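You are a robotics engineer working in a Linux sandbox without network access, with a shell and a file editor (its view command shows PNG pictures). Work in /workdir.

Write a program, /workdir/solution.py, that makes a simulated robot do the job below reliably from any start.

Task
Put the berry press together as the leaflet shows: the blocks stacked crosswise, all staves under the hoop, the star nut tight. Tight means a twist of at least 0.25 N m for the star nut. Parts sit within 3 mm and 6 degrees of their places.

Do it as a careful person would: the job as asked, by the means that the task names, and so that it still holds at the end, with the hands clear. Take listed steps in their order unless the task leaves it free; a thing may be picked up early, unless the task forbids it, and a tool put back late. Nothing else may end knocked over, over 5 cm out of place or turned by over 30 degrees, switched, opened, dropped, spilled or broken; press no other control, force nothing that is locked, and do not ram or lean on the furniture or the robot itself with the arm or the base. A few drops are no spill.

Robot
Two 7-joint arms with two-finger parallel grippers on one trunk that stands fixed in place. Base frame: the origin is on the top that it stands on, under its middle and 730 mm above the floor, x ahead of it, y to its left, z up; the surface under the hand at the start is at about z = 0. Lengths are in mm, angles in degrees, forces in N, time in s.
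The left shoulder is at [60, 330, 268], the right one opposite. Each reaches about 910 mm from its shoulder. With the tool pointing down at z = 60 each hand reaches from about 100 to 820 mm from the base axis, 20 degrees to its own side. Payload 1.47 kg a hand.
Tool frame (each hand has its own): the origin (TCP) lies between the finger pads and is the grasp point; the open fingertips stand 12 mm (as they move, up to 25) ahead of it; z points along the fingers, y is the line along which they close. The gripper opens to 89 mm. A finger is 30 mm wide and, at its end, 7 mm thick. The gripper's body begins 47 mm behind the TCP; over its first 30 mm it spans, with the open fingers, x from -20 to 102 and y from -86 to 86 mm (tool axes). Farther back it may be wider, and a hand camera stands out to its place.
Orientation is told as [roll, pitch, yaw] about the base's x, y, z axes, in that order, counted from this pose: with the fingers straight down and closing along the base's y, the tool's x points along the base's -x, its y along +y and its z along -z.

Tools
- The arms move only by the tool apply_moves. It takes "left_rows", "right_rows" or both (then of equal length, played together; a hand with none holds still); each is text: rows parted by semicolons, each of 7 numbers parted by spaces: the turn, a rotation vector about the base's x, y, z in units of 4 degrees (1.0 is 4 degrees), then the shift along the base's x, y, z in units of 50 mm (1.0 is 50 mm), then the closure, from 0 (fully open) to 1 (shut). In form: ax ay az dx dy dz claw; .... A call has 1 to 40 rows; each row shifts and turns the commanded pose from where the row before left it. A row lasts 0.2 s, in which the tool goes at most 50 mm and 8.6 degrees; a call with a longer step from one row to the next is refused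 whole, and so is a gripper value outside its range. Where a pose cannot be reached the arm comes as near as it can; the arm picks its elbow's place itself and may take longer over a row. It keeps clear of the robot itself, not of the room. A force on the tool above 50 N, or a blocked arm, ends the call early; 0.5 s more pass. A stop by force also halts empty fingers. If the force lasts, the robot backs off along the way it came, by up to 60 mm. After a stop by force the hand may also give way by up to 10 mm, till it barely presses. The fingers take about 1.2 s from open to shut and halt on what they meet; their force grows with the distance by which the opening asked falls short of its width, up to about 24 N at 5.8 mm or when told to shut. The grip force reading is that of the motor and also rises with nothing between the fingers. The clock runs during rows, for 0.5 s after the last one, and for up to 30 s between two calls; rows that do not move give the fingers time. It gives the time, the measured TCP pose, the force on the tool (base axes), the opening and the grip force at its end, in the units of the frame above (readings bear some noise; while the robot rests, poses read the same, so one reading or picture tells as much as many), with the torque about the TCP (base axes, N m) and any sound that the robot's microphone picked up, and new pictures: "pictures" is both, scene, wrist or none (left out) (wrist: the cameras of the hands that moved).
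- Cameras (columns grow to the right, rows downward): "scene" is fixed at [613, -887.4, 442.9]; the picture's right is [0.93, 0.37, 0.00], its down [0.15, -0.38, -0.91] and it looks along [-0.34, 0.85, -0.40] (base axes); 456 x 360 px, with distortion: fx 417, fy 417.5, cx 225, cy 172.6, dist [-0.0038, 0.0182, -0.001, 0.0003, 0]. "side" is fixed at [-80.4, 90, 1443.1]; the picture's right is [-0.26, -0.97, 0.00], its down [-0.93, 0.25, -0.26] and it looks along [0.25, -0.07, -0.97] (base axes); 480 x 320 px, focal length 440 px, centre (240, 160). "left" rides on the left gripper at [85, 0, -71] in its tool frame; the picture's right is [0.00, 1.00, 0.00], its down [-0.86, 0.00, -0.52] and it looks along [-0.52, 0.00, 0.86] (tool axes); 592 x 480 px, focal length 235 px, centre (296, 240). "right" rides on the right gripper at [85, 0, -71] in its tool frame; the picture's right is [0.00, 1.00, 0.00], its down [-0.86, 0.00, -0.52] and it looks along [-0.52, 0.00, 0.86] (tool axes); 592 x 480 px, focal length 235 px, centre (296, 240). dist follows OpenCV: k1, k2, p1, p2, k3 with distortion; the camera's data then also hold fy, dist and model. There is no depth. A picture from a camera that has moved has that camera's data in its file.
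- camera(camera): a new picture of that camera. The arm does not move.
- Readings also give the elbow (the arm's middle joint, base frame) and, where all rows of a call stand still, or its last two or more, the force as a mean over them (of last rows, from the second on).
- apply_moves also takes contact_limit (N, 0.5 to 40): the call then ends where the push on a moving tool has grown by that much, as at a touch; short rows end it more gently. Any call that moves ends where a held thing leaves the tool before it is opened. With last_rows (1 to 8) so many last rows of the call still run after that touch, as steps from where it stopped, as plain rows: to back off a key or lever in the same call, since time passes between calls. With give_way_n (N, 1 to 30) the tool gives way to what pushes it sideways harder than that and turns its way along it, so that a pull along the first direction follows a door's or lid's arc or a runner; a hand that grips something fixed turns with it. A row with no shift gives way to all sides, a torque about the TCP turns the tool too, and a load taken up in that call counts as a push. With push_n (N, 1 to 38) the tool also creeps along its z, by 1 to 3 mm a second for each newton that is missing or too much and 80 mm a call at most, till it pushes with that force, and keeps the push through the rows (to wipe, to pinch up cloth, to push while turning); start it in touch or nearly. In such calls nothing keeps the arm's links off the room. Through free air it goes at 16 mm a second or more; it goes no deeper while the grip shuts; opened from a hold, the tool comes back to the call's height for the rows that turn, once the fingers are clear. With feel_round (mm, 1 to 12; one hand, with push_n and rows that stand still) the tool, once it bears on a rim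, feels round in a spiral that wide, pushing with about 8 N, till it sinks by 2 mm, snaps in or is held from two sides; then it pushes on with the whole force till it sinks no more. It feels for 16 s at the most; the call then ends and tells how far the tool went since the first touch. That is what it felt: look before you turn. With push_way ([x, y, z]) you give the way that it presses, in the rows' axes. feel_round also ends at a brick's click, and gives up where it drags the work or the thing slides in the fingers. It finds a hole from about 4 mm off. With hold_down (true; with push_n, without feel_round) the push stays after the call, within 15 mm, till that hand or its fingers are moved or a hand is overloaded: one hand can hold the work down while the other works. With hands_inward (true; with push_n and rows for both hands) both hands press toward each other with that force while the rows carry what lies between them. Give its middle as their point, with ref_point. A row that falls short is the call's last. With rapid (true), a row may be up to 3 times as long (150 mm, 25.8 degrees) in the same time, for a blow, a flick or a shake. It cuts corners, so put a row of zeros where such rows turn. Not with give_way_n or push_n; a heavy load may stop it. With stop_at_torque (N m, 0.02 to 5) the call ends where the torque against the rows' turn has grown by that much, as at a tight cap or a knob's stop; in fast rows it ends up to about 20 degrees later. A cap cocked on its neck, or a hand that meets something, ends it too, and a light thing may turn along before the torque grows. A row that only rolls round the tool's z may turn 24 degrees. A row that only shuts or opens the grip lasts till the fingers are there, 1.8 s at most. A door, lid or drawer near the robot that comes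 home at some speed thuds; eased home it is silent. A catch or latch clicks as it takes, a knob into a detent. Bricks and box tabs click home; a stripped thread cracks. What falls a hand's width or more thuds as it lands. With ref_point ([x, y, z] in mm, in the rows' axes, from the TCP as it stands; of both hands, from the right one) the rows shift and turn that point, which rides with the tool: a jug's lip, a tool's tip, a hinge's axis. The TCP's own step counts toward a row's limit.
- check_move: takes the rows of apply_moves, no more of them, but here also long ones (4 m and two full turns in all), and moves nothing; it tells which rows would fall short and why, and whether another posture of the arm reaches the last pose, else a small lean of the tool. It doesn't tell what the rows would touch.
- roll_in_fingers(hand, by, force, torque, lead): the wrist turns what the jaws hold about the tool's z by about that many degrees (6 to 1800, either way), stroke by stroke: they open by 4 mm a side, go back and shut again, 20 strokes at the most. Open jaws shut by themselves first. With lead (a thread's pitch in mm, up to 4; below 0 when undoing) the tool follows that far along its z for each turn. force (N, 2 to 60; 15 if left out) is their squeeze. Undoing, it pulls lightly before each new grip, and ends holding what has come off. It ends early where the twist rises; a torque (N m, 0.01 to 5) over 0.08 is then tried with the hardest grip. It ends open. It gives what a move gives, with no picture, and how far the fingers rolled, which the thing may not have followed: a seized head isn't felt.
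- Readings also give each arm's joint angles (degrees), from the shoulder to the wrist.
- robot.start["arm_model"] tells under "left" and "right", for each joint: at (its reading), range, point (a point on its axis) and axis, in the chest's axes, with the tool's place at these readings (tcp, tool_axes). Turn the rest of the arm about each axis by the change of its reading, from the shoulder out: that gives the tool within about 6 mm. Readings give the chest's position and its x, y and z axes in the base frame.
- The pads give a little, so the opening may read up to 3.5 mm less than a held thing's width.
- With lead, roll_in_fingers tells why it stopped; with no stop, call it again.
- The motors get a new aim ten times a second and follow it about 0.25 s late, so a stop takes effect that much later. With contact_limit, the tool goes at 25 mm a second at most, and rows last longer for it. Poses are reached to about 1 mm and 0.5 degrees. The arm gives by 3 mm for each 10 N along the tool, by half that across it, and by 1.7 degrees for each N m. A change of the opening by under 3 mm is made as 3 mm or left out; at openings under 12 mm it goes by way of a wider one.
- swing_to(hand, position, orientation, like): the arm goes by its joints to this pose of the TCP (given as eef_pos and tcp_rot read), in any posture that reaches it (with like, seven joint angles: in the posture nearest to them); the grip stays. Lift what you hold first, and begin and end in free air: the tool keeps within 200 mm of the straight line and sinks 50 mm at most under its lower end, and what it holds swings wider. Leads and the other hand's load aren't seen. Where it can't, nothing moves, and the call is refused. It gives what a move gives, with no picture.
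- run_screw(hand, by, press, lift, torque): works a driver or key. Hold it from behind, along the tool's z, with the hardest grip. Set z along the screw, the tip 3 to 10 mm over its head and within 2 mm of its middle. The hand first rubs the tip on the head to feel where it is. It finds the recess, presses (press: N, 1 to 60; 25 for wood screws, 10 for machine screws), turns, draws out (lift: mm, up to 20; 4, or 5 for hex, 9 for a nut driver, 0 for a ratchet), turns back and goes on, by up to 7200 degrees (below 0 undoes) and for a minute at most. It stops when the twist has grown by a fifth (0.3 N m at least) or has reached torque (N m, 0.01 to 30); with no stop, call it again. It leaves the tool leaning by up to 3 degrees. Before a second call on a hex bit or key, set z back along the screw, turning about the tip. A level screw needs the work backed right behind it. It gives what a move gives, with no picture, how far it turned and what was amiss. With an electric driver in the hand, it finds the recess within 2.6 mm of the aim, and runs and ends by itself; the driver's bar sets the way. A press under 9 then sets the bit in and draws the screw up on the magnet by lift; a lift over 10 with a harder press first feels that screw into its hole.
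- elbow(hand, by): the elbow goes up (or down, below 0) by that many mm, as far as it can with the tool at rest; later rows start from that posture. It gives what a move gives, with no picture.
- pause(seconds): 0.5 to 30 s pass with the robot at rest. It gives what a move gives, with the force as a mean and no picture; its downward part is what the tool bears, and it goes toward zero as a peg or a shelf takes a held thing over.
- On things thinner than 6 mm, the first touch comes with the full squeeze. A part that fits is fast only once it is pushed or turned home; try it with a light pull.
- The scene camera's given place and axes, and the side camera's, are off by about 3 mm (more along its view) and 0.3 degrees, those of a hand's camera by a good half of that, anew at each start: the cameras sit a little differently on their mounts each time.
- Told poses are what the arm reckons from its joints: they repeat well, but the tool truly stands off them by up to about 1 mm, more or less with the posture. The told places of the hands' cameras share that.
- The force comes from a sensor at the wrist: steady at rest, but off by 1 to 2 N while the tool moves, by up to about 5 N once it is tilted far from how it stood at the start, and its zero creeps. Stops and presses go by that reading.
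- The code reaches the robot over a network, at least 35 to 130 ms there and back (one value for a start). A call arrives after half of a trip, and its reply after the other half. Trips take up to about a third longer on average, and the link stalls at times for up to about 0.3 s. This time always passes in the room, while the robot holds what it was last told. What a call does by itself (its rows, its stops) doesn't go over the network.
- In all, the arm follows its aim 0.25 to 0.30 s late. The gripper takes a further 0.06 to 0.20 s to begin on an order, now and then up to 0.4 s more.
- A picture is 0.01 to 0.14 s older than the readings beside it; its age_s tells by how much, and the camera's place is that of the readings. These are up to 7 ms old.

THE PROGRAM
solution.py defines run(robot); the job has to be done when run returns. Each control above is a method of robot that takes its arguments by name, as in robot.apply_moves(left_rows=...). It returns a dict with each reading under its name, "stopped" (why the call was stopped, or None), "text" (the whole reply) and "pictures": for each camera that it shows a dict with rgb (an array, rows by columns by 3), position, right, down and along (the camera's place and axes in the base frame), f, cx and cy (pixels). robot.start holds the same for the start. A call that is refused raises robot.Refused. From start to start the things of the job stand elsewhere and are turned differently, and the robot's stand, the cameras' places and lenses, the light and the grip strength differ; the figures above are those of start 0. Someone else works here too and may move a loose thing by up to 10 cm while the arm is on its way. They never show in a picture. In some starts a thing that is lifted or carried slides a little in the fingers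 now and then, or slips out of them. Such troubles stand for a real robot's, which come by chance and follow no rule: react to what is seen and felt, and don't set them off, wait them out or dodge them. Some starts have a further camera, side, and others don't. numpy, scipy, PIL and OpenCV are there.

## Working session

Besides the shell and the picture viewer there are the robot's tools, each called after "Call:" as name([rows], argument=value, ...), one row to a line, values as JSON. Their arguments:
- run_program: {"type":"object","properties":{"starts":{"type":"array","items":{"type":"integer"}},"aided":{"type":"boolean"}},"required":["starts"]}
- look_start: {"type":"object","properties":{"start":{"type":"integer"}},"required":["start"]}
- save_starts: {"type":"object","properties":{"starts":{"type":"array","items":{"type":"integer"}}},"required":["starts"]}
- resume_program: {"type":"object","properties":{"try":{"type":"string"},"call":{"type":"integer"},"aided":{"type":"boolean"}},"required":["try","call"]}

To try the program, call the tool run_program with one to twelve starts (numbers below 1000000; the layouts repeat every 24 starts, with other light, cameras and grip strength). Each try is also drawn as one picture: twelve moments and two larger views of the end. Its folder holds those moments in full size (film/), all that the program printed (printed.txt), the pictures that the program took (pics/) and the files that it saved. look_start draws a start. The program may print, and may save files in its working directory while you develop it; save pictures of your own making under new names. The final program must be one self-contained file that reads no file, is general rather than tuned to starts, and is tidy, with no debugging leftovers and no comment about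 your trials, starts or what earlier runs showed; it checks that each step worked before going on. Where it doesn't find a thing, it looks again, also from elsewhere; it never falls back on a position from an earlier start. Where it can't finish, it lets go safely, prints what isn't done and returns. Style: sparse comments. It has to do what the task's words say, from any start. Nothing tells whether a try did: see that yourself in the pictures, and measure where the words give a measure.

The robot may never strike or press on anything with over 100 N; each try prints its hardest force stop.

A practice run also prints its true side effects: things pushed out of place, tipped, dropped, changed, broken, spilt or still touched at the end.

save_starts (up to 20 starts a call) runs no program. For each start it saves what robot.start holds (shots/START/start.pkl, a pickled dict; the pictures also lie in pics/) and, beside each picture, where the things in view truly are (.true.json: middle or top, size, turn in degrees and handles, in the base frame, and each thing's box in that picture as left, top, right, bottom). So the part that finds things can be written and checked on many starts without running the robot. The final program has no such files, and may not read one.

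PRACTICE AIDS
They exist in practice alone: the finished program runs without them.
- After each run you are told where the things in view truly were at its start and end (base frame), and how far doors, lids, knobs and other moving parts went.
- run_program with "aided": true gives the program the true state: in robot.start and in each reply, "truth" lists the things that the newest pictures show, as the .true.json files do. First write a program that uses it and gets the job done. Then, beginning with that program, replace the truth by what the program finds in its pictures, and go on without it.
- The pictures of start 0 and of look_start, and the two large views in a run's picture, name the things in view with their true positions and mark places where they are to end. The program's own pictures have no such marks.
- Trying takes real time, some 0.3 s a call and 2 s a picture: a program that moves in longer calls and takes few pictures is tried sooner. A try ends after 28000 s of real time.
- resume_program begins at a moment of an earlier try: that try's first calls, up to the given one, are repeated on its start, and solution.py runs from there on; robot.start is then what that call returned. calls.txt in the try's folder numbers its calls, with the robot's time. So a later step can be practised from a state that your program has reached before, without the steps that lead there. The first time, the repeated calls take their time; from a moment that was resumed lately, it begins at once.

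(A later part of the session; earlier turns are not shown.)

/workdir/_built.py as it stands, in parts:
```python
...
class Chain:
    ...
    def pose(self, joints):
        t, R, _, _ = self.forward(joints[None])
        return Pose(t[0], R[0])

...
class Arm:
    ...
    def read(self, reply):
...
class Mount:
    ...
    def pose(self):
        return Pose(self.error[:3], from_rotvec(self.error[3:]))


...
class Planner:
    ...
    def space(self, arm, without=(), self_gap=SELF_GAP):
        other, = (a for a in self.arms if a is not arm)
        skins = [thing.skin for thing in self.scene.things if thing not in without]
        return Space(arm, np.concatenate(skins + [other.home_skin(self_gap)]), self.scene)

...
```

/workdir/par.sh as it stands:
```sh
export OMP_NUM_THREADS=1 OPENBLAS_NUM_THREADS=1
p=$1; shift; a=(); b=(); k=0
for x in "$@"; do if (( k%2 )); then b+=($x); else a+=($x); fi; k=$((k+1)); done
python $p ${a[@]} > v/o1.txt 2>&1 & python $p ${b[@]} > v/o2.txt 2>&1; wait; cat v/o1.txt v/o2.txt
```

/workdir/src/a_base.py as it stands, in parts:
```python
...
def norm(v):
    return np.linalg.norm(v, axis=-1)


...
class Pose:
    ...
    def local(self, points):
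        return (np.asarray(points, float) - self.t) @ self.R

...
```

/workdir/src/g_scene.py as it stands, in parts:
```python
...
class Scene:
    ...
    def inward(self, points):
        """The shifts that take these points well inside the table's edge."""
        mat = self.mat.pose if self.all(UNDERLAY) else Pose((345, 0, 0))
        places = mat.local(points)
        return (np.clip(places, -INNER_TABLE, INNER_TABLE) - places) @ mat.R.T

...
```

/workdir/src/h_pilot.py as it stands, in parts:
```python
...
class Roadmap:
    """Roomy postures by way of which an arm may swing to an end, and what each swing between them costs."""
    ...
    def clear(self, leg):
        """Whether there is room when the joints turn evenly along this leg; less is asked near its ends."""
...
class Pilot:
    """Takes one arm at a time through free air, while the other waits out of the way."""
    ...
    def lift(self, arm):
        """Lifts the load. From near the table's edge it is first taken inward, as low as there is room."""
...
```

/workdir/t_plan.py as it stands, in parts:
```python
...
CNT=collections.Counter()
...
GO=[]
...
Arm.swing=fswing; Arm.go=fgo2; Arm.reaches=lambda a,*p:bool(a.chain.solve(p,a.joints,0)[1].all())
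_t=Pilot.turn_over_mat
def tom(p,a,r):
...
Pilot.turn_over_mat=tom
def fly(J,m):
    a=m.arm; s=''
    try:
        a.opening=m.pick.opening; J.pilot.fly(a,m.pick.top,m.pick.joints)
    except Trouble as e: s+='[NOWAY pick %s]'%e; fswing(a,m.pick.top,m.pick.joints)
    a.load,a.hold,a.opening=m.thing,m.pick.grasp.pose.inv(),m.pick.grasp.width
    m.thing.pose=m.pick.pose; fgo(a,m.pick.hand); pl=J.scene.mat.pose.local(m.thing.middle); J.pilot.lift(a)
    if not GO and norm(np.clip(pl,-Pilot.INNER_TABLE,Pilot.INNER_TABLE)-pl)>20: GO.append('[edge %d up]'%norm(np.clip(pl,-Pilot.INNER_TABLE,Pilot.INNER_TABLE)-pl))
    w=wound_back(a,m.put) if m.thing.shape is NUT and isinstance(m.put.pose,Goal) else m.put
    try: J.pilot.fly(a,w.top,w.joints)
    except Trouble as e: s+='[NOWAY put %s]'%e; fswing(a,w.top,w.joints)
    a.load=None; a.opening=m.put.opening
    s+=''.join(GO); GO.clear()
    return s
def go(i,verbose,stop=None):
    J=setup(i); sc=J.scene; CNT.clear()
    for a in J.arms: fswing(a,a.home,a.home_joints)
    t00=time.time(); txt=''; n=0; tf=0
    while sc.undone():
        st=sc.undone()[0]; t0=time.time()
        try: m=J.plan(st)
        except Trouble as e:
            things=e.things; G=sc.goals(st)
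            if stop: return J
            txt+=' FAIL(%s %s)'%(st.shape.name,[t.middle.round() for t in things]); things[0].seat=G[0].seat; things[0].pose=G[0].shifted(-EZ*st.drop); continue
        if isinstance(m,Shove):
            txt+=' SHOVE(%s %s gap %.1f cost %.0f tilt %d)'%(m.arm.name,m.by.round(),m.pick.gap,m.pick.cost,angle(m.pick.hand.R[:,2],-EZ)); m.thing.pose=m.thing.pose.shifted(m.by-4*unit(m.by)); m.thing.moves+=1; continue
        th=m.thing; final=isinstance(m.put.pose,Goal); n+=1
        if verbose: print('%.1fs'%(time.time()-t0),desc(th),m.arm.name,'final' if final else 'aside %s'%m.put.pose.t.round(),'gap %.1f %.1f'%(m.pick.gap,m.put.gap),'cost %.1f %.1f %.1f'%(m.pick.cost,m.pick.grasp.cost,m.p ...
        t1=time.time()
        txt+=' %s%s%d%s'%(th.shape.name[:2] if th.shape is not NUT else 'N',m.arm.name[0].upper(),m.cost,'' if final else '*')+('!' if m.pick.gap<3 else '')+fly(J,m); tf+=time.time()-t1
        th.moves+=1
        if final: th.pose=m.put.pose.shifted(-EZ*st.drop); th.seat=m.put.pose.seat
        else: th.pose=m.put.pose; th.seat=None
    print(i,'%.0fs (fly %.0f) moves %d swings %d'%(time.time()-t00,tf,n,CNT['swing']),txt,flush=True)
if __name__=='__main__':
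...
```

```bash
cd /workdir && cat src/f_plan.py
```

```text
# ---------------------------------------------------------------- grasps

class Grasp:
    """The hand's pose in a thing's frame. A final grasp may also set the thing into the press."""

    def __init__(self, pose, width, cost=0.0, final=True):
        self.pose, self.width, self.cost, self.final = pose, width, cost, final


def pinches(anchor, closing, tilts, depth, width, cost=0.0, final=True, down=-EZ):
    """Grasps with the fingertips so deep past the anchor, leaning by each tilt."""
    for tilt in tilts:
        approach = turn(closing, tilt) @ down
        R = np.c_[np.cross(closing, approach), closing, approach]
        yield Grasp(hand_at(vec(*anchor) + depth * approach, R, width), width, cost, final)


def both_ways(*values):
    return sorted({sign * value for value in values for sign in (1, -1)})


def stave_grasps():
    yield from pinches((0, 0, 39), EY, [0], 11, 12)
    yield from pinches((0, 0, 39), EY, both_ways(12, 24), 11, 12, 2)
    for z, cost in ((28, 2), (12, 3), (40, 5)):
        yield from pinches((0, 0, z), EY, both_ways(30, 45, 60, 90), 4, 12, cost, False)
        yield from pinches((0, 0, z), EX, both_ways(0, 15, 30, 45), 4, 31, cost, False)
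        for tilt in both_ways(30, 45, 60, 90):
            above = (13.5 * np.cos(np.radians(tilt)) - 3.5) * np.sign(tilt)
            yield from pinches((0, -above, z), EX, [tilt], 0, 31, cost + 1, False)


def block_grasps():
    for depth, cost in ((3, 0), (-2, 1.5)):
        yield from pinches((0, 0, 0), EX, both_ways(0, 15, 30, 45, 60), depth, 74, cost)
        for x in both_ways(0, 12, 24):
            yield from pinches((x, 0, 0), EY, both_ways(0, 15, 30, 45), depth, 22, cost + (x / 9) ** 2, abs(x) < 20)
    for x, side in itertools.product(both_ways(0, 20), (1, -1)):
        yield from pinches((x, 0, 0), EZ, both_ways(0, 20, 40), -1, 26, 2, False, side * EY)
        yield from pinches((x, -9 * side, 0), EZ, both_ways(40), 0, 26, 6, False, side * EY)


def plate_grasps():
    for side, closing in itertools.product((1, -1), (EY, -EY)):
        yield from pinches((28 * side, 25, 10), closing, [0], 0, 48.3)
        yield from pinches((0, 25.5, 10), closing, [20 * side], 0, 50, 1, False)


def plate_shoves():
    """A finger's corner set into the notch, or shut fingers set by the rim, each with the way that it pushes."""
    for closing, anchor in itertools.product((EY, -EY), ((0, 33.5, 29.6), (0, 37, 31.6))):
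        for grasp in pinches(anchor, closing, (45, -45), 15, 54, anchor[1] / 2):
            yield grasp, 35 * EY
    for a, side, (tilt, radius) in itertools.product((25, 90, 155), (1, -1), ((0, 71), (30, 77), (45, 85))):
        for grasp in pinches(polar(radius, a, 10), polar(side, a - 90), [side * tilt], 0, 0):
            yield grasp, polar(-45, a)


def nut_grasps():
    yield from pinches((0, 0, 32), EY, [0], 0, 44)
    for closing, across, width in ((EY, EX, 44), (EX, EY, 49.5)):
        yield from pinches((0, 0, 38), closing, both_ways(20, 30, 45, 60, 90), 9, width, 2, False)
        yield from pinches((0, 0, 12), closing, both_ways(120, 135, 150, 180), 2, 26, 2, False)
        for end in (EZ, -EZ):
            yield from pinches((0, 0, 23.5), end, (0, 15), 3, NUT_HEIGHT, 4, False, across)


def spins(step):
    return [Pose(R=turn(EZ, yaw)) for yaw in range(0, 360, step)]


def flips(height):
    return [Pose(), Pose(height * EZ, turn(EY, 180))]


GRASPS = {STRAINER: [*pinches((-2.6, 0, 12), EY, [30], 0, 21), *pinches((2.6, 0, 12), EY, [-30], 0, 21, 3)],
          DISC: [*pinches((0, 0, 2.5), EY, [0], 0, 58),
                 *pinches((-6, 0, 7), EY, [20], 0, 58, 3), *pinches((6, 0, 7), EY, [-20], 0, 58, 3)],
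          HOOP: [*pinches((0, 66, 2), EY, [0], 0, 23), *pinches((0, 66, 2), -EY, [0], 0, 23)],
          PLATE: [*plate_grasps()], BLOCK: [*block_grasps()], STAVE: [*stave_grasps()], NUT: [*nut_grasps()]}
SHOVES = {PLATE: [*plate_shoves()]}
DRAGS = {PLATE: [*pinches((0, 32, 19), EX, [0], 0, 0), *pinches((0, 32, 19), -EX, [0], 0, 0)]}
ROUND = (STRAINER, DISC, HOOP, NUT)
SPINS = {STRAINER: spins(15), PLATE: spins(360), BLOCK: spins(180), DISC: spins(15),
         STAVE: spins(180), HOOP: spins(12), NUT: spins(60)}
FLIPS = {PLATE: flips(16), BLOCK: flips(0), DISC: flips(10), STAVE: flips(0)}


def twins(thing):
    """All the poses in which the thing looks as it does."""
    return [thing.pose @ flip @ spin for flip in FLIPS.get(thing.shape, [Pose()]) for spin in SPINS[thing.shape]]


def misfit(thing, seat):
    """How far the thing is from a seat, in mm and in degrees."""
    pose = min(twins(thing), key=lambda twin: twin.gap(seat)[1])
    distance = norm(pose(thing.shape.middle) - seat(thing.shape.middle))
    return distance, angle(pose.R[:, 2], seat.R[:, 2]) if thing.shape in ROUND else pose.gap(seat)[1]


# ---------------------------------------------------------------- planning

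NEAR, CRUISE = 50.0, 168.0
STEEPEST, STEEPEST_IN_PRESS = 63.0, 35.0


def backed_off(hand, by=NEAR):
    """The hand drawn back as steeply as the thing between its fingers allows."""
    return hand.shifted(by * unit(EZ - hand.R[:, 1] * hand.R[2, 1]))


def raised(hand, carried=np.empty((0, 3))):
    """The hand lifted until it, and the points that it carries, pass over everything on the mat."""
    lowest = hand(np.r_[hand_corners(20).reshape(-1, 3), carried])[:, 2].min()
    return hand.shifted(EZ * max(0, CRUISE - lowest))


def hand_gap(points, hand, opening, offsets=np.zeros((1, 3))):
    """The least distance between the points and the hand, when that is shifted by each of the offsets."""
    middles, halves = hand_boxes(opening)
    points = points[norm(points[:, :2] - hand(vec(20, 0, -70))[:2]) < 170]
    local = hand.local(points - offsets[:, None]).reshape(-1, 3)
    low, high = (middles - halves).min(0) - 30, (middles + halves).max(0) + 30
    local = local[((local > low) & (local < high)).all(1)].astype(np.float32)
    gaps = [30.0]
    for middle, half in zip(middles.astype(np.float32), halves.astype(np.float32)):
        near = local[np.abs(local[:, 2] - middle[2]) < half[2] + min(gaps)]
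        gaps.append(box_distance(near - middle, half).min(initial=30))
    return min(gaps)


def steepest(pose):
    return STEEPEST_IN_PRESS if isinstance(pose, Goal) else STEEPEST


def crowding(gap, margin):
    return 25 * max(0, 1 - gap / (6 + 2 * margin)) ** 2


class Way:
    """A way down to a hand pose that has been checked for room."""

    def __init__(self, pose, grasp, cost):
        self.pose, self.grasp, self.cost = pose, grasp, cost
        self.hand = pose @ grasp.pose
        self.opening = self.gap = self.top = self.joints = None


class Move:
    def __init__(self, arm, thing, pick, put):
        self.arm, self.thing, self.pick, self.put = arm, thing, pick, put
        self.cost = pick.cost + pick.grasp.cost + put.cost


class Shove:
    def __init__(self, arm, thing, pick, by):
        self.arm, self.thing, self.pick, self.by = arm, thing, pick, by


class Drag:
    def __init__(self, arm, thing, pick, goal):
        self.arm, self.thing, self.pick, self.goal = arm, thing, pick, goal


class Space:
    """What one arm has to keep clear of."""

    def __init__(self, arm, points, scene):
        self.arm, self.points, self.scene = arm, points, scene

    def tall(self):
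        return cKDTree(self.points[self.points[:, 2] > 100])

    def ground_gap(self, hand, width):
        tip = reach(width)
        rounded = (-15, 4), (-12, 0), (0, 0), (12, 0), (15, 4)
        ends = [(x, side * (width / 2 + 3), tip - back) for x, back in rounded for side in (-1, 1)]
        points = hand(np.r_[ends, hand_corners(width)[2:].reshape(-1, 3)])
        return (points[:, 2] - self.scene.ground(points)).min()

    def gap(self, hand, width, opening):
        """The room round the open hand on its way down, and round the fingers as they close."""
        near = backed_off(hand)
        rise = np.arange(0, raised(near).t[2] - near.t[2] + 25, 25)
        offsets = np.r_[np.linspace(0, near.t - hand.t, 4, endpoint=False), near.t - hand.t + np.outer(rise, EZ)]
        return min(hand_gap(self.points, hand, opening, offsets), hand_gap(self.points, hand, width))

    def gap_along(self, path):
        """The least room round the hand and its load on a straight way through these poses."""
        steps = [a.toward(b, share) for a, b in zip(path, path[1:]) for share in np.linspace(0.1, 1, 10)]
        load = cKDTree(self.points).query([step(self.arm.carried) for step in steps], distance_upper_bound=30)[0]
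        return min(load.min(), *(hand_gap(self.points, step, self.arm.opening) for step in steps))

    def link_gap(self, joints):
        return self.tall.query(links(self.arm.chain.forward(joints)[2])[:, -8:])[0].min(1) - LINK_RADIUS

    def ways(self, poses, grasp, shape):
        """Those ways to these poses of a thing in which the hand points down enough."""
        ways = []
        for pose in poses:
            R = pose.R @ grasp.pose.R
            tilt = angle(R[:, 2], -EZ)
            if tilt < steepest(pose) and abs(R[2, 1]) < 0.45:
                way = Way(pose, grasp, tilt / 15 + (tilt / 50) ** 4 + 3 * max(0, -R[2, 0]) + 10 * abs(R[2, 1]))
                if self.ground_gap(way.hand, grasp.width) > 1.2 and not self.arm.shuns(way.hand):
                    way.top = raised(backed_off(way.hand), grasp.pose.local(shape.skin))
                    ways.append(way)
        return ways

    def within_reach(self, ways):
        if not ways:
            return []
        high, high_ok = self.arm.chain.solve([way.top for way in ways])
        low, low_ok = self.arm.chain.solve([way.hand for way in ways], high, 0)
        gaps = self.link_gap(low)
        for way, joints, strain, gap in zip(ways, high, np.maximum(strains(high), strains(low)), gaps):
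            from_column = norm((way.hand.t - self.arm.chain.points[0])[:2])
            way.joints = joints
            way.cost += strain + crowding(gap, 6) + 0.7 * max(0, 130 - from_column)
        ok = high_ok & low_ok & (gaps > 0) & (np.abs(high - low).max(1) < 70) & (low[:, 3] < 171)
        return sorted(itertools.compress(ways, ok), key=lambda way: way.cost)

    def clear(self, way, widenings, margin):
        """Chooses how far to open the fingers and adds the cost of that; false if there is no room."""
        best = np.inf
        for extra, cost in widenings:
            if cost < best:
                opening = min(FULL_OPENING, way.grasp.width + extra)
                gap = self.gap(way.hand, way.grasp.width, opening)
                if gap >= margin and cost + crowding(gap, margin) < best:
                    best, way.opening, way.gap = cost + crowding(gap, margin), opening, gap
        way.cost += best
        return np.isfinite(best)


def strains(joints):
    """A cost for postures near a joint's end, at full stretch or with the wrist straight."""
    q = np.abs(joints)
    excess = np.c_[(q[:, 6] - 120) / 25, (q[:, 4] - 100) / 30, (q[:, 3] - 158) / 5,
                   (60 - q[:, 3]) / 12, (30 - joints[:, 5]) / 10]
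    return np.sum(np.maximum(excess, 0) ** 2, 1) + q[:, 6] / 180 + q[:, 0] / 90


PICK_WIDENINGS = ((22, 0), (15, 1), (9, 5))
PUT_WIDENINGS = ((12, 0), (7, 1))


def best_put(space, shape, grasp, goals, margin):
    best = None
    for way in space.within_reach(space.ways(goals, grasp, shape)):
        if best and way.cost > best.cost - 1:
            break
        if space.clear(way, PUT_WIDENINGS, margin) and (not best or way.cost < best.cost):
            best = way
    return best


def best_move(space, thing, goals, grasps, margin, put_margin, limit):
    """The cheapest way for this arm to take the thing to one of the goals, if there is one under the limit."""
    poses, best, puts = twins(thing), None, {}
    grasps = [grasp for grasp in grasps
              if any((goal.R @ grasp.pose.R)[2, 2] < -np.cos(np.radians(steepest(goal))) for goal in goals)]
    picks = [way for grasp in grasps for way in space.ways(poses, grasp, thing.shape)]
    for pick in sorted(space.within_reach(picks), key=lambda way: way.cost + way.grasp.cost):
        grasp = pick.grasp
        if pick.cost + grasp.cost + min((put.cost for put in puts.values() if put), default=0) > limit:
            break
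        if puts.get(grasp, True) and space.clear(pick, PICK_WIDENINGS, margin) and pick.cost + grasp.cost < limit:
            if grasp not in puts:
                puts[grasp] = best_put(space, thing.shape, grasp, goals, put_margin)
            if puts[grasp] and pick.cost + grasp.cost + puts[grasp].cost < limit:
                best = Move(space.arm, thing, pick, puts[grasp])
                limit = best.cost - 0.5
    return best


def lying(R):
    """The nearest turn in which one of the thing's axes is upright."""
    k = np.abs(R[2]).argmax()
    axis = R[:, k] * np.sign(R[2, k])
    return turn(np.cross(axis, EZ), angle(axis, EZ)) @ R


def upright(thing):
    return max(twin.R[2, 2] for twin in twins(thing)) > 0.9


def resting(shape, spot, R):
    """The poses in which a shape that is turned by R, and then about the vertical, rests on a spot."""
    lift = spot - R @ shape.middle
    lift[2] = spot[2] - (shape.skin @ R[2]).min()
    return [Pose(lift, R).turned(turn(EZ, yaw), spot) for yaw in range(0, 360, 30)]


class Planner:
    """Chooses the next thing to carry, and how."""

    def __init__(self, arms, scene):
        self.arms, self.scene = arms, scene

    def space(self, arm, without=(), self_gap=SELF_GAP):
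        other, = (a for a in self.arms if a is not arm)
        skins = [thing.skin for thing in self.scene.things if thing not in without]
        return Space(arm, np.concatenate(skins + [other.home_skin(self_gap)]), self.scene)

    def spots(self, thing):
        """Free places on the mat, the roomiest and nearest first."""
        grid = self.scene.mat.pose(vec(*itertools.product(range(-120, 131, 10), range(-380, 381, 10), [MAT])))
        others = [t for t in self.scene.things if t is not thing and t.shape is not UNDERLAY]
        taken = np.concatenate([t.skin for t in others] + [[t.middle for t in others]])
        room = cKDTree(taken[:, :2]).query(grid[:, :2])[0] - np.abs(thing.shape.skin[:, :2]).max()
        liking = np.minimum(room, 65) - norm(grid - thing.middle) / 40
        liking[room < 10] = -np.inf
        spots = []
        while len(spots) < 6 and np.isfinite(liking.max()):
            spots.append(grid[liking.argmax()])
            liking[norm(grid - spots[-1]) < 100] = -np.inf
        return spots

    def covering(self, thing, without=()):
        """The loose things that lie over this one."""
        points = thing.pose(thing.shape.core)
        return [other for other in self.scene.parts if other is not thing and other not in without
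                and hidden(points + 300 * EZ, points, [other]).any()]

    def cheapest(self, things, goals, grasps, margins, without=()):
        best = None
        for thing in things:
            if self.covering(thing, without):
                continue
            for arm in sorted(self.arms, key=lambda arm: -arm.side * thing.middle[1]):
                space = self.space(arm, [thing, *without])
                best = best_move(space, thing, goals, grasps, *margins, best.cost - 0.5 if best else np.inf) or best
            if best and best.cost < 7:
                break
        return best

    def to_seat(self, things, goals, margin, without=()):
        grasps = [grasp for grasp in GRASPS[things[0].shape] if grasp.final]
        return self.cheapest(things, goals, grasps, (margin, 0.3), without)

    def aside(self, thing, margin, turns, goals=(), without=()):
        """A move to a free place; with goals, to one from which the thing can go on toward them."""
        for R in turns:
            for spot in self.spots(thing):
                poses = resting(thing.shape, spot, R)
                for _ in range(3):
                    move = self.cheapest([thing], poses, GRASPS[thing.shape], (margin, 3), without)
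                    if not move:
                        break
                    if not goals or self.goes_on(thing, move.put.pose, goals, without):
                        return move
                    poses = [pose for pose in poses if pose.gap(move.put.pose)[1] > 40]
        return None

    def goes_on(self, thing, pose, goals, without):
        real, thing.pose = thing.pose, pose
        if upright(thing):
            move = self.to_seat([thing], goals, 3, without)
        else:
            move = self.aside(thing, 3, [np.eye(3)], (), without)
        thing.pose = real
        return move and move.cost < 25

    @staticmethod
    def turns(thing):
        """The ways to put the thing down: upright, as it lies, or halfway round if it is upside down."""
        R = lying(thing.pose.R)
        if upright(thing):
            return [np.eye(3)]
        return [np.eye(3), turn(EX, 90) if R[2, 2] < -0.9 else R]

    def next_move(self, things, goals, margin):
        """A move to a seat, or else one that makes it possible."""
        move = self.to_seat(things, goals, margin)
        if move and move.cost < 16:
            return move
        for thing in sorted(things, key=lambda thing: -thing.skin[:, 2].max()):
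            if not upright(thing) and thing.moves < 6:
                turning = self.aside(thing, margin, [np.eye(3)], goals)
                if turning and (not move or turning.cost < move.cost):
                    return turning
        for thing in things:
            move = move or thing.moves < 6 and (self.make_room(thing, goals, margin) or self.shove(thing, margin))
        return move

    def shove(self, thing, margin):
        """A push along the ground that frees a thing which cannot be taken where it lies."""
        shoves = []
        for arm, (grasp, by) in itertools.product(self.arms, SHOVES.get(thing.shape, ()) if upright(thing) else ()):
            space = self.space(arm, [thing])
            for way in space.within_reach(space.ways(twins(thing), grasp, thing.shape)):
                step = way.pose.R @ by * (1, 1, 0)
                way.opening, way.gap = grasp.width, space.gap(way.hand, grasp.width, grasp.width)
                free = cKDTree(space.points[space.points[:, 2] > MAT + 1]).query(thing.skin + step)[0].min()
                if min(way.gap, free - 3, space.gap(way.hand.shifted(step), grasp.width, grasp.width)) >= margin:
                    way.cost += grasp.cost + crowding(way.gap, margin)
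                    shoves.append(Shove(arm, thing, way, step))
        return min(shoves, key=lambda shove: shove.pick.cost, default=None)

    def make_room(self, thing, goals, margin, depth=2):
        """A move that puts the thing aside, or one of those that stand in the way of that."""
        move = self.aside(thing, margin, self.turns(thing), goals)
        if move or not depth:
            return move
        neighbours = sorted((t for t in self.scene.parts if t is not thing and not t.seat and t.moves < 4),
                            key=lambda t: norm(t.middle - thing.middle))[:5]
        for without in [[t] for t in neighbours] + [neighbours + self.covering(thing)]:
            wanted = goals and self.to_seat([thing], goals, margin, without)
            wanted = wanted or self.aside(thing, margin, self.turns(thing), (), without)
            for blocker in self.blockers(wanted, margin) if wanted else ():
                move = self.make_room(blocker, (), margin, depth - 1)
                if move:
                    return move
        return None

    def blockers(self, move, margin):
        def in_the_way(thing):
            space = Space(move.arm, thing.skin, self.scene)
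            return any(space.gap(way.hand, way.grasp.width, way.opening) < margin + 3 for way in (move.pick, move.put))

        loose = [thing for thing in self.scene.parts if thing is not move.thing and not thing.seat]
        return self.covering(move.thing) + [thing for thing in loose if in_the_way(thing)]

    def clear_press(self, intruders, stage, margin):
        """A move that takes a stray part in the press to its seat, or out."""
        goals = self.scene.goals(stage)
        for thing in intruders:
            move = thing.shape is stage.shape and (
                self.drag(thing, goals, margin) or len(intruders) == 1 and self.to_seat([thing], goals, margin))
            move = move or self.aside(thing, margin, self.turns(thing))
            if move:
                return move
        return None

    def drag(self, thing, goals, margin):
        """A move that slides a part, which lies flat at the height of its seats, into the nearest of them."""
        pose, goal = min(itertools.product(twins(thing), goals), key=lambda pair: pair[0].gap(pair[1])[1])
        level = flat(*pose.t[:2], goal.t[2] - goal.stage.drop, heading(pose.R[:, 0]))
        if np.greater(level.gap(pose), (3.5, 5)).any() or self.covering(thing):
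            return None
        drags = []
        for arm, grasp in itertools.product(self.arms, DRAGS.get(thing.shape, ())):
            space = self.space(arm, [thing])
            drags += [Drag(arm, thing, way, goal) for way in space.within_reach(space.ways([level], grasp, thing.shape))
                      if space.clear(way, [(0, 0)], margin - 2)]
        return min(drags, key=lambda drag: drag.pick.cost, default=None)

    def put_down(self, arm, goals):
        """A way to put the load down as it now sits in the fingers: at a goal, or aside, or back where it lay."""
        thing, space, taken = arm.load, self.space(arm, [arm.load]), arm.taken
        grasp, hanging = Grasp(arm.hold.inv(), arm.width + 1), taken.hand @ arm.hold
        stances = (np.eye(3), 0), (lying(hanging.R), 0), (hanging.R, 6)
        places = [resting(thing.shape, spot + lift * EZ, R) for R, lift in stances for spot in self.spots(thing)]
        for poses in [goals] + places:
            way = best_put(space, thing.shape, grasp, poses, 0.3)
            if way:
                return way
        way = Way(hanging, grasp, 0)
        way.opening, way.top, way.joints = taken.opening, taken.top, taken.joints
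        return way
```

```bash
cd /workdir && cat src/e_search.py; cat t_board.py t_vias.py; cat /tmp/t154.py; cat /tmp/stub_full.py
```

```text
# ---------------------------------------------------------------- finding things

def edge_lines(views, region, top):
    """Straight edges in space, from pairs of views and borne out by the others."""
    low, high = np.r_[region[0], -6], np.r_[region[1], top]
    eyes = np.array([view.pose.t for view in views])
    lines, owners = [], []
    for a, view in enumerate(views):
        rays = view.segments
        apart = norm(eyes - eyes[a])
        for b in [b for b in np.argsort(apart) if apart[b] > 40][:7]:
            other = views[b].segments
            planes = unit(np.cross(other[:, 0], other[:, 1]))
            depth = (planes @ (eyes[b] - eyes[a])) / (rays @ planes.T + 1e-9)
            height = eyes[a, 2] + depth * rays[:, :, 2:]
            crossing = np.abs(unit(np.cross(rays[:, 0], rays[:, 1])) @ planes.T) < 0.985
            i, j = np.nonzero(((height > low[2]) & (height < top) & (depth > 0)).all(1) & crossing)
            ends = eyes[a] + depth[i, :, j][..., None] * rays[i]
            first, last = unit(other[j, 0]), unit(other[j, 1])
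            place = np.einsum('nkj,nj->nk', unit(ends - eyes[b]) - first[:, None], last - first)
            place /= norm(last - first)[:, None] ** 2
            shared = np.minimum(place.max(1), 1) - np.maximum(place.min(1), 0)
            keep = (shared > 0.6 * np.maximum(np.ptp(place, axis=1), 1)) & ((ends > low) & (ends < high)).all((1, 2))
            keep &= norm(ends[:, 0] - ends[:, 1]) > 35
            lines.append(ends[keep])
            owners.append(a * 10000 + i[keep])
    lines, owners = np.concatenate(lines + [np.empty((0, 2, 3))]), np.concatenate(owners + [[]])
    way = lines[:, 1] - lines[:, 0]
    points = lines[:, :1] + np.linspace(0.08, 0.92, 8)[:, None] * way[:, None]
    total, seen = support(views, points.reshape(-1, 3), np.repeat(unit(way), 8, 0))
    score = total.reshape(-1, 8).sum(1) / (seen.reshape(-1, 8).sum(1) + 8)
    order = np.argsort(-score)
    order = order[np.sort(np.unique(owners[order], return_index=True)[1])]
    kept = np.empty((0, 2, 3))
    for line in lines[order[score[order] > 0.3]]:
        if not (np.minimum(norm(kept - line).max(1), norm(kept - line[::-1]).max(1)) < 5).any():
            kept = np.r_[kept, [line]]
    return kept


def box_seeds(views, shape, lines, ceiling):
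    """For each line, the best pose of a box that has it as a long edge."""
    long_axis = int(shape.half.argmax())
    axes = np.roll(np.eye(3), -long_axis, 1)
    length, wide, thick = shape.half @ axes
    lengths = norm(lines[:, 1] - lines[:, 0])
    t, R, owners = [], [], []
    for k in np.flatnonzero((lengths > 0.9 * length) & (lengths < 2.2 * length)):
        start, end = lines[k]
        d = unit(end - start)
        u = unit(np.cross(d, EZ if abs(d[2]) < 0.9 else EX))
        across = polar(1, np.arange(0, 360, 10)) @ np.array([u, np.cross(d, u), d])
        frames = np.stack([np.tile(d, (36, 1)), across, np.cross(d, across)], 2)
        middles = [(start + end) / 2] if lengths[k] > 2 * length - 8 else [start + d * length, end - d * length]
        for middle, side in itertools.product(middles, (-1, 1)):
            centres = middle + frames @ vec(0, wide, side * thick)
            lowest = centres[:, 2] - np.abs(frames[:, 2]) @ (length, wide, thick)
            rests = (lowest > -6) & (lowest < ceiling)
            t.append(centres[rests])
            R.append(frames[rests] @ axes.T)
            owners.append(np.full(rests.sum(), k))
    if not t:
        return []
    t, R, owners = np.concatenate(t), np.concatenate(R), np.concatenate(owners)
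    scores = rough_scores(views, shape, t, R, stride=5)
    order = np.argsort(-scores)
    order = order[np.sort(np.unique(owners[order], return_index=True)[1])]
    return [Thing(shape, Pose(t[k], R[k]), scores[k]) for k in order]


def board_seeds(views, lines):
    seeds = []
    for start, end in lines:
        uphill = unit(end - start) * np.sign(end[2] - start[2])
        if abs(90 - angle(uphill, EZ) - BOARD_SLOPE) < 6 and norm(end - start) > 60:
            R = turn(EZ, heading(uphill) - 90) @ turn(EX, BOARD_SLOPE)
            foot = start + uphill * (3 - start[2]) / uphill[2]
            seeds += [Pose(foot + R @ (BOARD.half * (side, 1, -1)), R) for side in (-1, 1)]
    scores = rough_scores(views, BOARD, np.array([p.t for p in seeds]), np.array([p.R for p in seeds]))
    return [Thing(BOARD, pose, score) for pose, score in zip(seeds, scores)]


class Planes:
    """Evidence for level edges at given heights, on a grid over a region."""

    CELL, WAYS = 2.5, 8

    def __init__(self, views, region):
        self.views, self.maps = views, {}
        xs, ys = (np.arange(a, b, self.CELL) for a, b in zip(*region))
        self.grid = np.stack(np.broadcast_arrays(xs[:, None], ys, 0.0), -1)

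    def at(self, z):
        if z not in self.maps:
            points = self.grid.reshape(-1, 3) + z * EZ
            ways = polar(1, np.arange(self.WAYS) * 180 / self.WAYS)
            sums = [support(self.views, points, np.tile(way, (len(points), 1))) for way in ways]
            self.maps[z] = np.reshape([total / (seen + 0.7) for total, seen in sums], (-1, *self.grid.shape[:2]))
        return self.maps[z]

    def seeds(self, shape, R, z, yaws, count):
        """The best poses of the shape, turned by R and then by each yaw, with its top outline at z."""
        points, tangents = shape.points @ R.T, shape.tangents @ R.T
        level = np.abs(tangents[:, 2]) < 0.1
        heights, numbers = np.unique(points[level, 2].round() + 1e-3, return_counts=True)
        top = heights[np.argmax(numbers + heights * 0.1)]
        pick = np.flatnonzero(level & (np.abs(points[:, 2] - top) < 3))
        pick = pick[::1 + len(pick) // 60]
        rim = int(norm(points[pick, :2]).max() / self.CELL) + 2
        evidence = np.pad(self.at(z), ((0, 0), (rim, rim), (rim, rim)))
        rows, columns = self.grid.shape[:2]
        best, best_yaw = np.zeros((2, rows, columns), np.float32)
        for yaw in yaws:
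            cells = np.rint(points[pick] @ turn(EZ, yaw).T / self.CELL).astype(int) + rim
            ways = np.rint((heading(tangents[pick].T) + yaw) * self.WAYS / 180).astype(int) % self.WAYS
            score = sum(evidence[k, i:i + rows, j:j + columns] for (i, j, _), k in zip(cells, ways)) / len(pick)
            best_yaw[score > best] = yaw
            best = np.maximum(best, score)
        i, j = np.nonzero((best == cv2.dilate(best, np.ones((7, 7)))) & (best > 0.15))
        peaks = [(i[k], j[k]) for k in np.argsort(-best[i, j])[:count]]
        return [Thing(shape, Pose(self.grid[peak] + (z - top) * EZ, turn(EZ, best_yaw[peak]) @ R), best[peak])
                for peak in peaks]


def usual_rests(shape):
    """Turn, height of the top outline and yaws to try, for the ways in which the shape usually lies."""
    upright, half_turn = np.eye(3), np.arange(0, 180, 7.5)
    return {PRESS: [(upright, 50, np.arange(0, 36, 6))],
            UNDERLAY: [(upright, 8, np.arange(-10, 11))],
            RACK: [(upright, 26, np.arange(0, 180, 3))],
            STRAINER: [(upright, 8, [0])],
            DISC: [(upright, 16, [0]), (upright, 8, [0])],
            HOOP: [(upright, 26, [0]), (upright, 16, [0])],
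            NUT: [(upright, 50, np.arange(0, 60, 10))],
            PLATE: [(upright, z, np.arange(0, 360, 7.5)) for z in (16, 26)],
            BLOCK: [(R, 26, half_turn) for R in (upright, turn(EX, 90))],
            STAVE: [(upright, 104, half_turn), (turn(EX, 90), 16, half_turn)]}[shape]


def odd_rests(shape):
    tilts = {NUT: (0, 75, 90, 180), STRAINER: (0, 15, 155), HOOP: (0, 15, 180), DISC: (0, 20, 90), PLATE: (0, 15)}
    rolls = (0, 30) if shape is NUT else (0,)
    return [turn(EY, tilt) @ turn(EZ, roll) for tilt in tilts.get(shape, ()) for roll in rolls]


def overlap(a, b, depth=4.0):
    """Whether two things would have to pass through each other."""
    if UNDERLAY in (a.shape, b.shape):
        return a.shape is b.shape
    if norm(a.middle - b.middle) > a.shape.radius + b.shape.radius:
        return False
    both_upright = abs(a.pose.R[2, 2] * b.pose.R[2, 2]) > 0.95
    if both_upright and {a.shape, b.shape} in ({RACK, STAVE}, {PRESS, STAVE}, {HOOP, STAVE}):
        return False
    for first, second in ((a, b), (b, a)):
        points = second.pose.local(first.pose(first.shape.core))
        if any((box_distance(points - middle, half) < 3 - depth).any() for middle, half in second.shape.solids):
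            return True
    return a.shape is b.shape and norm(a.middle - b.middle) < 9


def alike(a, b):
    return norm(a.middle - b.middle) < 7 and (np.abs(np.sum(a.pose.R * b.pose.R, 0)) > 0.95).all()


def polish(thing, views, others):
    """Tries the poses next to this one in which a box matches nearly as well."""
    k = int(thing.shape.half.argmax())
    along, wide, thick = np.roll(np.eye(3), -k, 0)
    rolls = [Pose(R=turn(along, by)) for by in (90, 25, -25)]
    shifts = [Pose(by * way) for by in (-5, 5) for way in (along, wide, thick)]
    for change in rolls + shifts:
        rival = Thing(thing.shape, thing.pose @ change)
        fit(rival, views, [o for o in others if o is not thing], spans=(5, 4, 3, 2, 2))
        if rival.score > thing.score + 0.01 and rival.skin[:, 2].min() > -5:
            thing.pose, thing.score = rival.pose, rival.score


class Search:
    """Looks for things in a region that these views show, where they rest about as high as one of the floors."""

    def __init__(self, views, region, floors=(0,), convincing=None):
        self.views, self.region, self.floors, self.convincing = views, region, floors, convincing or {}
        self.planes, self.ceiling = Planes(views, region), max(floors) + 45

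    def rests(self, thing):
        return thing.shape is UNDERLAY or -5 < thing.skin[:, 2].min() < self.ceiling

    def lines(self):
        return edge_lines(self.views, self.region, 290)

    def seeds(self, shape):
        if shape is BOARD:
            return board_seeds(self.views, self.lines)
        seeds = [seed for R, z, yaws in usual_rests(shape) for floor in self.floors
                 for seed in self.planes.seeds(shape, R, z + floor, yaws, 20 * shape.count)]
        if shape in (BLOCK, STAVE):
            low_lines = self.lines[self.lines[:, :, 2].max(1) < self.ceiling + 90]
            seeds += box_seeds(self.views, shape, low_lines, self.ceiling)
        return seeds

    def stray_seeds(self, shape, known, floor):
        """Poses, lying any way round, where edges of all directions gather that no known thing accounts for."""
        grid, width = self.planes.grid, 0.55 * shape.radius / Planes.CELL
        taken = np.concatenate([t.pose(t.shape.points) if t.shape is UNDERLAY else t.skin for t in known])
        vacant = cKDTree(taken[:, :2]).query(grid[..., :2])[0] > (0 if floor else 10)
        busy = np.min([cv2.GaussianBlur(edges * vacant, (0, 0), width) for edges in self.planes.at(floor + 20)], 0)
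        i, j = np.nonzero(busy == cv2.dilate(busy, np.ones((17, 17))))
        turns = np.array([turn(EZ, yaw) @ R for R in odd_rests(shape) for yaw in range(0, 360, 15)])
        centres = -turns @ shape.middle
        centres[:, 2] = floor + 4 - (turns[:, 2] @ shape.skin.T).min(1)
        steps = vec(*itertools.product(range(-16, 17, 4), range(-16, 17, 4), [0]))
        seeds = []
        for k in np.argsort(-busy[i, j])[:15]:
            spot = grid[i[k], j[k]]
            views = sorted((v for v in self.views if v.shows(spot[None])[0]), key=lambda v: norm(v.pose.t - spot))[:4]
            t, R = (spot + steps[:, None] + centres).reshape(-1, 3), np.tile(turns, (len(steps), 1, 1))
            scores = rough_scores(views, shape, t, R, 1 + len(shape.points) // 70)
            seeds += [Thing(shape, Pose(t[n], R[n]), scores[n]) for n in np.argsort(-scores)[:12]]
        return seeds

    def choose(self, seeds, count, known):
        """The best matches, count at the most, that leave room for the known things and each other."""
        tried, found = [], []
        for seed in sorted(seeds, key=lambda thing: -thing.score):
            if len(tried) >= 10 + 12 * count or seed.score < 0.25:
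                break
            crowd = [other for other in tried if norm(seed.middle - other.middle) < 20]
            novel = len(crowd) < 4 and not any(alike(seed, other) for other in crowd)
            if novel and not any(overlap(seed, other, 6) for other in known):
                tried.append(seed)
        for thing in tried:
            fit(thing, self.views, known, LEVEL if thing.shape in (PRESS, UNDERLAY) else ANY)
        tried = [t for t in tried if t.shape is BOARD or (t.pose.t[:2] == np.clip(t.pose.t[:2], *self.region)).all()]
        while len(found) < count:
            tried = [t for t in tried
                     if t.score > 0.2 and self.rests(t) and not any(overlap(t, other) for other in found[-1:] or known)]
            for thing in tried:
                if found and norm(thing.pose.t - found[-1].pose.t) < 150:
                    rate(thing, self.views, known + found)
            best = max(tried, key=lambda thing: thing.score, default=None)
            if best is not None and best.shape in (BLOCK, STAVE):
                polish(best, self.views, known + found)
            if best is None or best.score < self.convincing.get(best.shape, best.shape.convincing):
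                break
            found.append(best)
        return found

    def find(self, shape, count, known, hints=()):
        hinted = [Thing(shape, hint.pose, 1.0) for hint in hints if hint.shape is shape]
        found = self.choose(self.seeds(shape) + hinted, count, known)
        if len(found) < count and odd_rests(shape):
            seeds = [seed for floor in self.floors for seed in self.stray_seeds(shape, known + found, floor)]
            found += self.choose(seeds, count - len(found), known + found)
        return found
from rl import *
import sys
def groups(b,views,others):
    m=Match(b,views,others)
    if not len(m.index): return [(0,0)]*4
    m.measure(4); p=BOARD.points[m.index]/BOARD.half
    side=np.where(np.abs(p[:,0])>0.995,(p[:,0]>0)*1,2+(p[:,1]>0))
    return [((side==k).sum(),m.closeness[side==k].mean() if (side==k).any() else 0) for k in range(4)]
if __name__=='__main__':
  for run in sys.argv[1:]:
    fs=sorted(glob.glob(f'runs/{run}/ov/*.state'))
    if not fs: continue
    n0=int(os.path.basename(fs[0])[:4]); J=state(run,n0); b=J.scene.all(BOARD)
    if not b: print(run,'no board'); continue
    b=b[0]; out=[]
    for n in numbers(run):
        if n>n0 and n%2: continue
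        v=view(run,n,J); t=Thing(BOARD,b.pose); 
        if v.shows(b.pose(BOARD.points)).sum()<20: continue
        fit(t,[v],J.scene.things,NUDGED,(3,2,2)); g=groups(t,[v],J.scene.things)
        s=[c for k,c in g[:3] if k>=12]
        if s: out.append((n,min(s)))
    out=np.array(out); e=out[out[:,0]<=n0,1]; l=out[out[:,0]>n0,1]
    print(run,desc(b)[12:],'early n%d min %.2f low %d | late n%d med %.2f p10 %.2f low %d'%(len(e),e.min(),(e<0.25).sum(),len(l),np.median(l),np.percentile(l,10),(l<0.25).sum()),flush=True)
from rl import *
import sys,re
def P(t,rpy): return Pose(t,Rotation.from_euler('xyz',rpy,degrees=True).as_matrix()@DOWN)
tot=0
for run in sys.argv[1:]:
    fs=sorted(glob.glob(f'runs/{run}/ov/*.state'))
    if not fs: continue
    J=state(run,int(os.path.basename(fs[0])[:4])); pts={t.shape.name:t.skin for t in J.scene.things if t.shape in (BOARD,STAND)}
    for l in open(f'runs/{run}/log.txt'):
        m=re.search(r'\. (swing|apply) . \(([^)]*)\) \(([^)]*)\).* op ([\d.]+)',l)
        if m:
            p=P(*[list(map(float,m.group(k).split())) for k in (2,3)]); tot+=1
            if p.t[2]<150 or 230<p.t[0]<430: continue
            for nm,s in pts.items():
                g=hand_gap(s,p,float(m.group(4)))
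                if g<12: print(run,nm,'%.0f'%g,l[:90].strip())
print(tot)
import sys; sys.path.insert(0,'/workdir')
from rl import *
run='055_start154'
J=state(run,1268); sc=J.scene
for t in sc.things:
    if not t.seat: print(desc(t))
real=Thing(STAVE,Pose((511,-145,6),turn(EZ,-60)@turn(EX,90)))
ns=numbers(run)
for a,b in ((155,213),(1071,1128),(1144,1210),(1071,1268)):
    views=[view(run,n,J) for n in ns if a<n<=b]
    for yaw in (0,90):
        th=Thing(STAVE,Pose((511,-145,6),turn(EZ,-60+yaw)@turn(EX,90))); fit(th,views,sc.things)
        print(a,b,len(views),'real fit',desc(th),[o.shape.name for o in sc.things if overlap(th,o)],[o.shape.name for o in sc.things if overlap(th,o,6)])
    S=J.watch.over_table(views)
    seeds=sorted(S.seeds(STAVE),key=lambda t:-t.score)
    n=0
    for k,s in enumerate(seeds):
        if norm(s.middle-real.middle)<30 and n<4: n+=1; print('   seed',k,desc(s),[o.shape.name for o in sc.things if overlap(s,o,6)])
    print('   found',[desc(t) for t in S.find(STAVE,1,sc.things)])
views=[view(run,n,J) for n in ns if 1071<n<=1268]
views=sorted((v for v in views if v.shows(real.middle[None])[0]),key=lambda v:norm(v.pose.t-real.middle))[:4]
ims=[cv2.imdecode(pickle.load(open(f'runs/{run}/ov/%04d.view'%v.n,'rb'))['jpg'],1)[...,::-1] for v in views]
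cv2.imwrite('/tmp/a.png',np.concatenate([np.concatenate(ims[:2],1),np.concatenate(ims[2:],1)],0))
exec(open('/workdir/harness.py').read())
ST['limit']=14; ST['back']=4
def run(robot): main(robot)
```

```bash
cd /workdir && python - <<'E'
s=open('t_plan.py').read()
a=s.index('_t=Pilot.turn_over_mat'); b=s.index('def fly(J,m)')
s=s[:a]+'''_f=Roadmap.follow
def fol(r,pose):
    n=CNT['swing']; ok=_f(r,pose); k=CNT['swing']-n
    CNT['blocked']+=np.isinf(r.costs).sum()-(k-1)*len(r.costs)*(k>1)
    if k>2: GO.append('[%d legs]'%k)
    return ok
Roadmap.follow=fol
'''+s[b:]
s=s.replace("pl=J.scene.mat.pose.local(m.thing.middle); J.pilot.lift(a)","pl=norm(J.scene.inward(m.thing.middle)); J.pilot.lift(a)")
s=s.replace("if not GO and norm(np.clip(pl,-Pilot.INNER_TABLE,Pilot.INNER_TABLE)-pl)>20: GO.append('[edge %d up]'%norm(np.clip(pl,-Pilot.INNER_TABLE,Pilot.INNER_TABLE)-pl))","if not any('[in' in g for g in GO) and pl>20: GO.append('[edge %d up]'%pl)")
s=s.replace("moves %d swings %d'%(time.time()-t00,tf,n,CNT['swing'])","moves %d swings %d blocked %d'%(time.time()-t00,tf,n,CNT['swing'],CNT['blocked'])")
open('t_plan.py','w').write(s)
E
timeout 570 ./par.sh t_plan.py 4 22 23 10 6 0
```

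```text
4 149s (fly 4) moves 24 swings 69 blocked 55  stL7 haR9 haL14[in 94 at 22] blL8 blL14[in 54 at 31] blR26* blR1 blR19*[3 legs] blR2 thR1 stL1 stR0 stR1 stR0 stR1[in 45 at 57] stL1[in 31 at 57] stR1 stR1[in 98 at 49] stL72*! stL1 stL17*[in 37 at 23] stL0[in 40 at 32] hoR11 NL9
23 14s (fly 4) moves 25 swings 72 blocked 52  stR7 haL10 haL14*[in 56 at 57] haL14 blR12 blL15 blL21* blL8 blR25* blL5 thR1 stL0[in 28 at 23] stL1 stL1[in 107 at 49] stL2[in 108 at 23] stR1 stR1 stL1 stL1 stR17* stR2 stR14*[in 107 at 23] stR1 hoL11 NL1
6 23s (fly 5) moves 29 swings 80 blocked 92  stL7 haL9[in 63 at 31] haR5* haR13 blR15 blL21[in 42 at 31] blR7* blL16* blL9 blR21* blR8 thR1 stR0 stR1[in 45 at 57] stL1[in 109 at 23] stL1 stR1 stR15* stR1 stL15* stL1 stR16*[in 96 at 23] stR1 stL15* stL1 stL18*[in 94 at 23] stL1[in 49 at 31] hoR11[in 51 at 32] NL1
22 13s (fly 5) moves 26 swings 75 blocked 88  stL7 haR9 haL9 blL6 blR15 blR41* blR1 blL20*[NOWAY put no clear way for the left arm] blL9 thR1 stL0 stR0 stR0 stL1 stR1[in 22 at 57] stR9[in 67 at 31] stL12* stL1 stL21*[3 legs] stR1 stR18*[in 72 at 23] stR1 stL17* stL1[in 20 at 32] hoR11 NL1
10 45s (fly 6) moves 28 swings 83 blocked 162  stL8 haL11 SHOVE(left [28. 35. -0.] gap 13.4 cost 9 tilt 45) haL17*[in 86 at 31] haR9 blL11* blL19* blL12 blR14*[edge 27 up][4 legs] blR6 blR5* blR9 blL21* blL9 thL1 stR1 stL1 stL1 stR1 stL1[edge 103 up] stL1[in 55 at 49] stR0[in 80 at 57] stL1 stR17* stL1 stR17* stR24 hoL11 NL1
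0 22s (fly 3) moves 24 swings 68 blocked 27  stL7 haL9 haR11[in 59 at 31] blR11 blL14[in 88 at 31] blR25* blR2 blR15* blR1 thR1 stL1 stR1 stR0 stR1 stR1[in 46 at 57] stL0 stL1 stL1[in 109 at 51] stL17* stL1 stR35*! stL1 hoR11 NL1
```

```bash
cd /workdir && cat > /tmp/t22.py <<'E'
import sys; sys.path.insert(0,'/workdir')
from t_plan import *
import t_plan
old=Roadmap.follow
def fol(r,pose):
    ok=old(r,pose)
    if not ok:
        a=r.space.arm
        print('FAIL from',a.pose.t.round(),a.joints.round(),'to',pose.t.round(),r.postures[-1].round(),'n',len(r.postures),'inf',np.isinf(r.costs).sum(), 'row0',np.isinf(r.costs[0]).sum(),'colend',np.isinf(r.costs[:,-1]).sum())
        g,_=r.gaps(r.postures[[0,-1]]); print(g.round(1))
        for k in range(1,len(r.postures)):
            gaps,skin=r.gaps(np.linspace(r.postures[0],r.postures[k],12))
            print(k,r.postures[k].round(),a.chain.pose(r.postures[k]).t.round(),gaps.min(1).round(),r.clear((0,k)),r.clear((k,r.end)) if k!=r.end else '')
    return ok
Roadmap.follow=fol
go(22,False)
E
python /tmp/t22.py 2>&1 | cut -c1-200
```

```text
FAIL from [ 85. 198. 197.] [ 171.  114. -115.  144.   30.  130.   77.] to [249. 239. 197.] [   1.  -18.   -1.  144.   21.   94. -156.] n 31 inf 30 row0 30 colend 1
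[[  7.1  30. ]
 [ -9.7 116.6]
 [166.9 168. ]]
1 [ 157.   92. -136.  124.    5.  128.   68.] [ 91. 200. 376.] [  7. -10. 167.] False False
2 [115.  79. -92. 133.  18. 119.  14.] [204. 273. 193.] [  7. -21. 153.] False False
3 [100.  79. -89. 120.  17. 118.  13.] [274. 273. 193.] [  7. -26. 153.] False False
4 [128.  78. -92. 128.  24. 135.  24.] [134. 183. 193.] [  7. -25. 153.] False False
5 [ 45.  -5. -33. 143.  20. 118. -83.] [144. 220. 243.] [ -3. -10.  62.] False True
6 [ 45. -14. -32. 138.  23. 128. -73.] [144. 220. 313.] [  1. -10.  80.] False True
7 [   1.  -18.   -1.  144.   21.   94. -156.] [249. 239. 197.] [ -5. -10.  12.] False True
8 [   1.  -21.   -1.  139.   21.  102. -153.] [249. 239. 247.] [ -0. -10.  23.] False True
9 [   1.  -24.   -2.  131.   21.  112. -150.] [249. 239. 307.] [  1. -10.  34.] False True
10 [   1.  -24.   -2.  120.   23.  122. -145.] [249. 239. 377.] [  3. -13.  45.] False True
11 [   1.  -37.   -1.  150.   21.  106. -151.] [179. 239. 247.] [ -6. -10.  40.] False True
12 [   1.   -7.   -1.  126.   21.  101. -153.] [319. 239. 247.] [  1. -11.   6.] False True
13 [   1.  -38.   -2.  138.   22.  119. -147.] [179. 239. 327.] [  2. -10.  54.] False True
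14 [   1.    6.   -1.  111.   21.  103. -153.] [389. 239. 247.] [  7. -16. -12.] False True
15 [   7.  -19.    7.  138.   31.   97. -143.] [249. 149. 247.] [  2. -10.  -0.] False True
16 [  -5.  -19.   -9.  136.   10.  106. -163.] [249. 329. 247.] [ -3. -10.  42.] False True
17 [ 40. -23.   0. 136.  -0.  67.  77.] [330. 100. 250.] [  2. -10.  32.] False False
18 [ 40. -23.   0. 136.  -0.  67. -39.] [330. 100. 250.] [  4. -10.  -4.] False False
19 [  40.  -23.    0.  136.   -0.   67. -156.] [330. 100. 250.] [  7. -10.  -6.] False True
20 [ 40. -24.   0. 125.  -0.  79.  77.] [330. 100. 320.] [  2. -14.  51.] False True
21 [ 40. -24.   0. 125.  -0.  79. -39.] [330. 100. 320.] [  5. -14.  22.] False True
22 [  40.  -24.    0.  125.   -0.   79. -156.] [330. 100. 320.] [  7. -14.  12.] False True
23 [ 17. -39.   0. 147.  -0.  72.  77.] [330. 250. 250.] [ -3. -10.  55.] False False
24 [ 17. -39.   0. 147.  -0.  72. -39.] [330. 250. 250.] [ -4. -10.  20.] False True
25 [  17.  -39.    0.  147.   -0.   72. -156.] [330. 250. 250.] [ -2. -10.  17.] False True
26 [ 17. -39.   0. 136.  -0.  83.  77.] [330. 250. 320.] [  1. -10.  73.] False True
27 [ 17. -39.   0. 136.  -0.  83. -39.] [330. 250. 320.] [  3. -10.  36.] False True
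28 [  17.  -39.    0.  136.   -0.   83. -156.] [330. 250. 320.] [  1. -10.  29.] False True
29 [-34. -44.   0. 133.  -0.  91.  66.] [270. 470. 350.] [  3. -10.  87.] False True
30 [   1.  -18.   -1.  144.   21.   94. -156.] [249. 239. 197.] [ -5. -10.  12.] False 
22 15s (fly 6) moves 26 swings 75 blocked 88  stL7 haR9 haL9 blL6 blR15 blR41* blR1 blL20*[NOWAY put no clear way for the left arm] blL9 thR1 stL0 stR0 stR0 stL1 stR1[in 22 at 57] stR9[in 67 at 31] st
```

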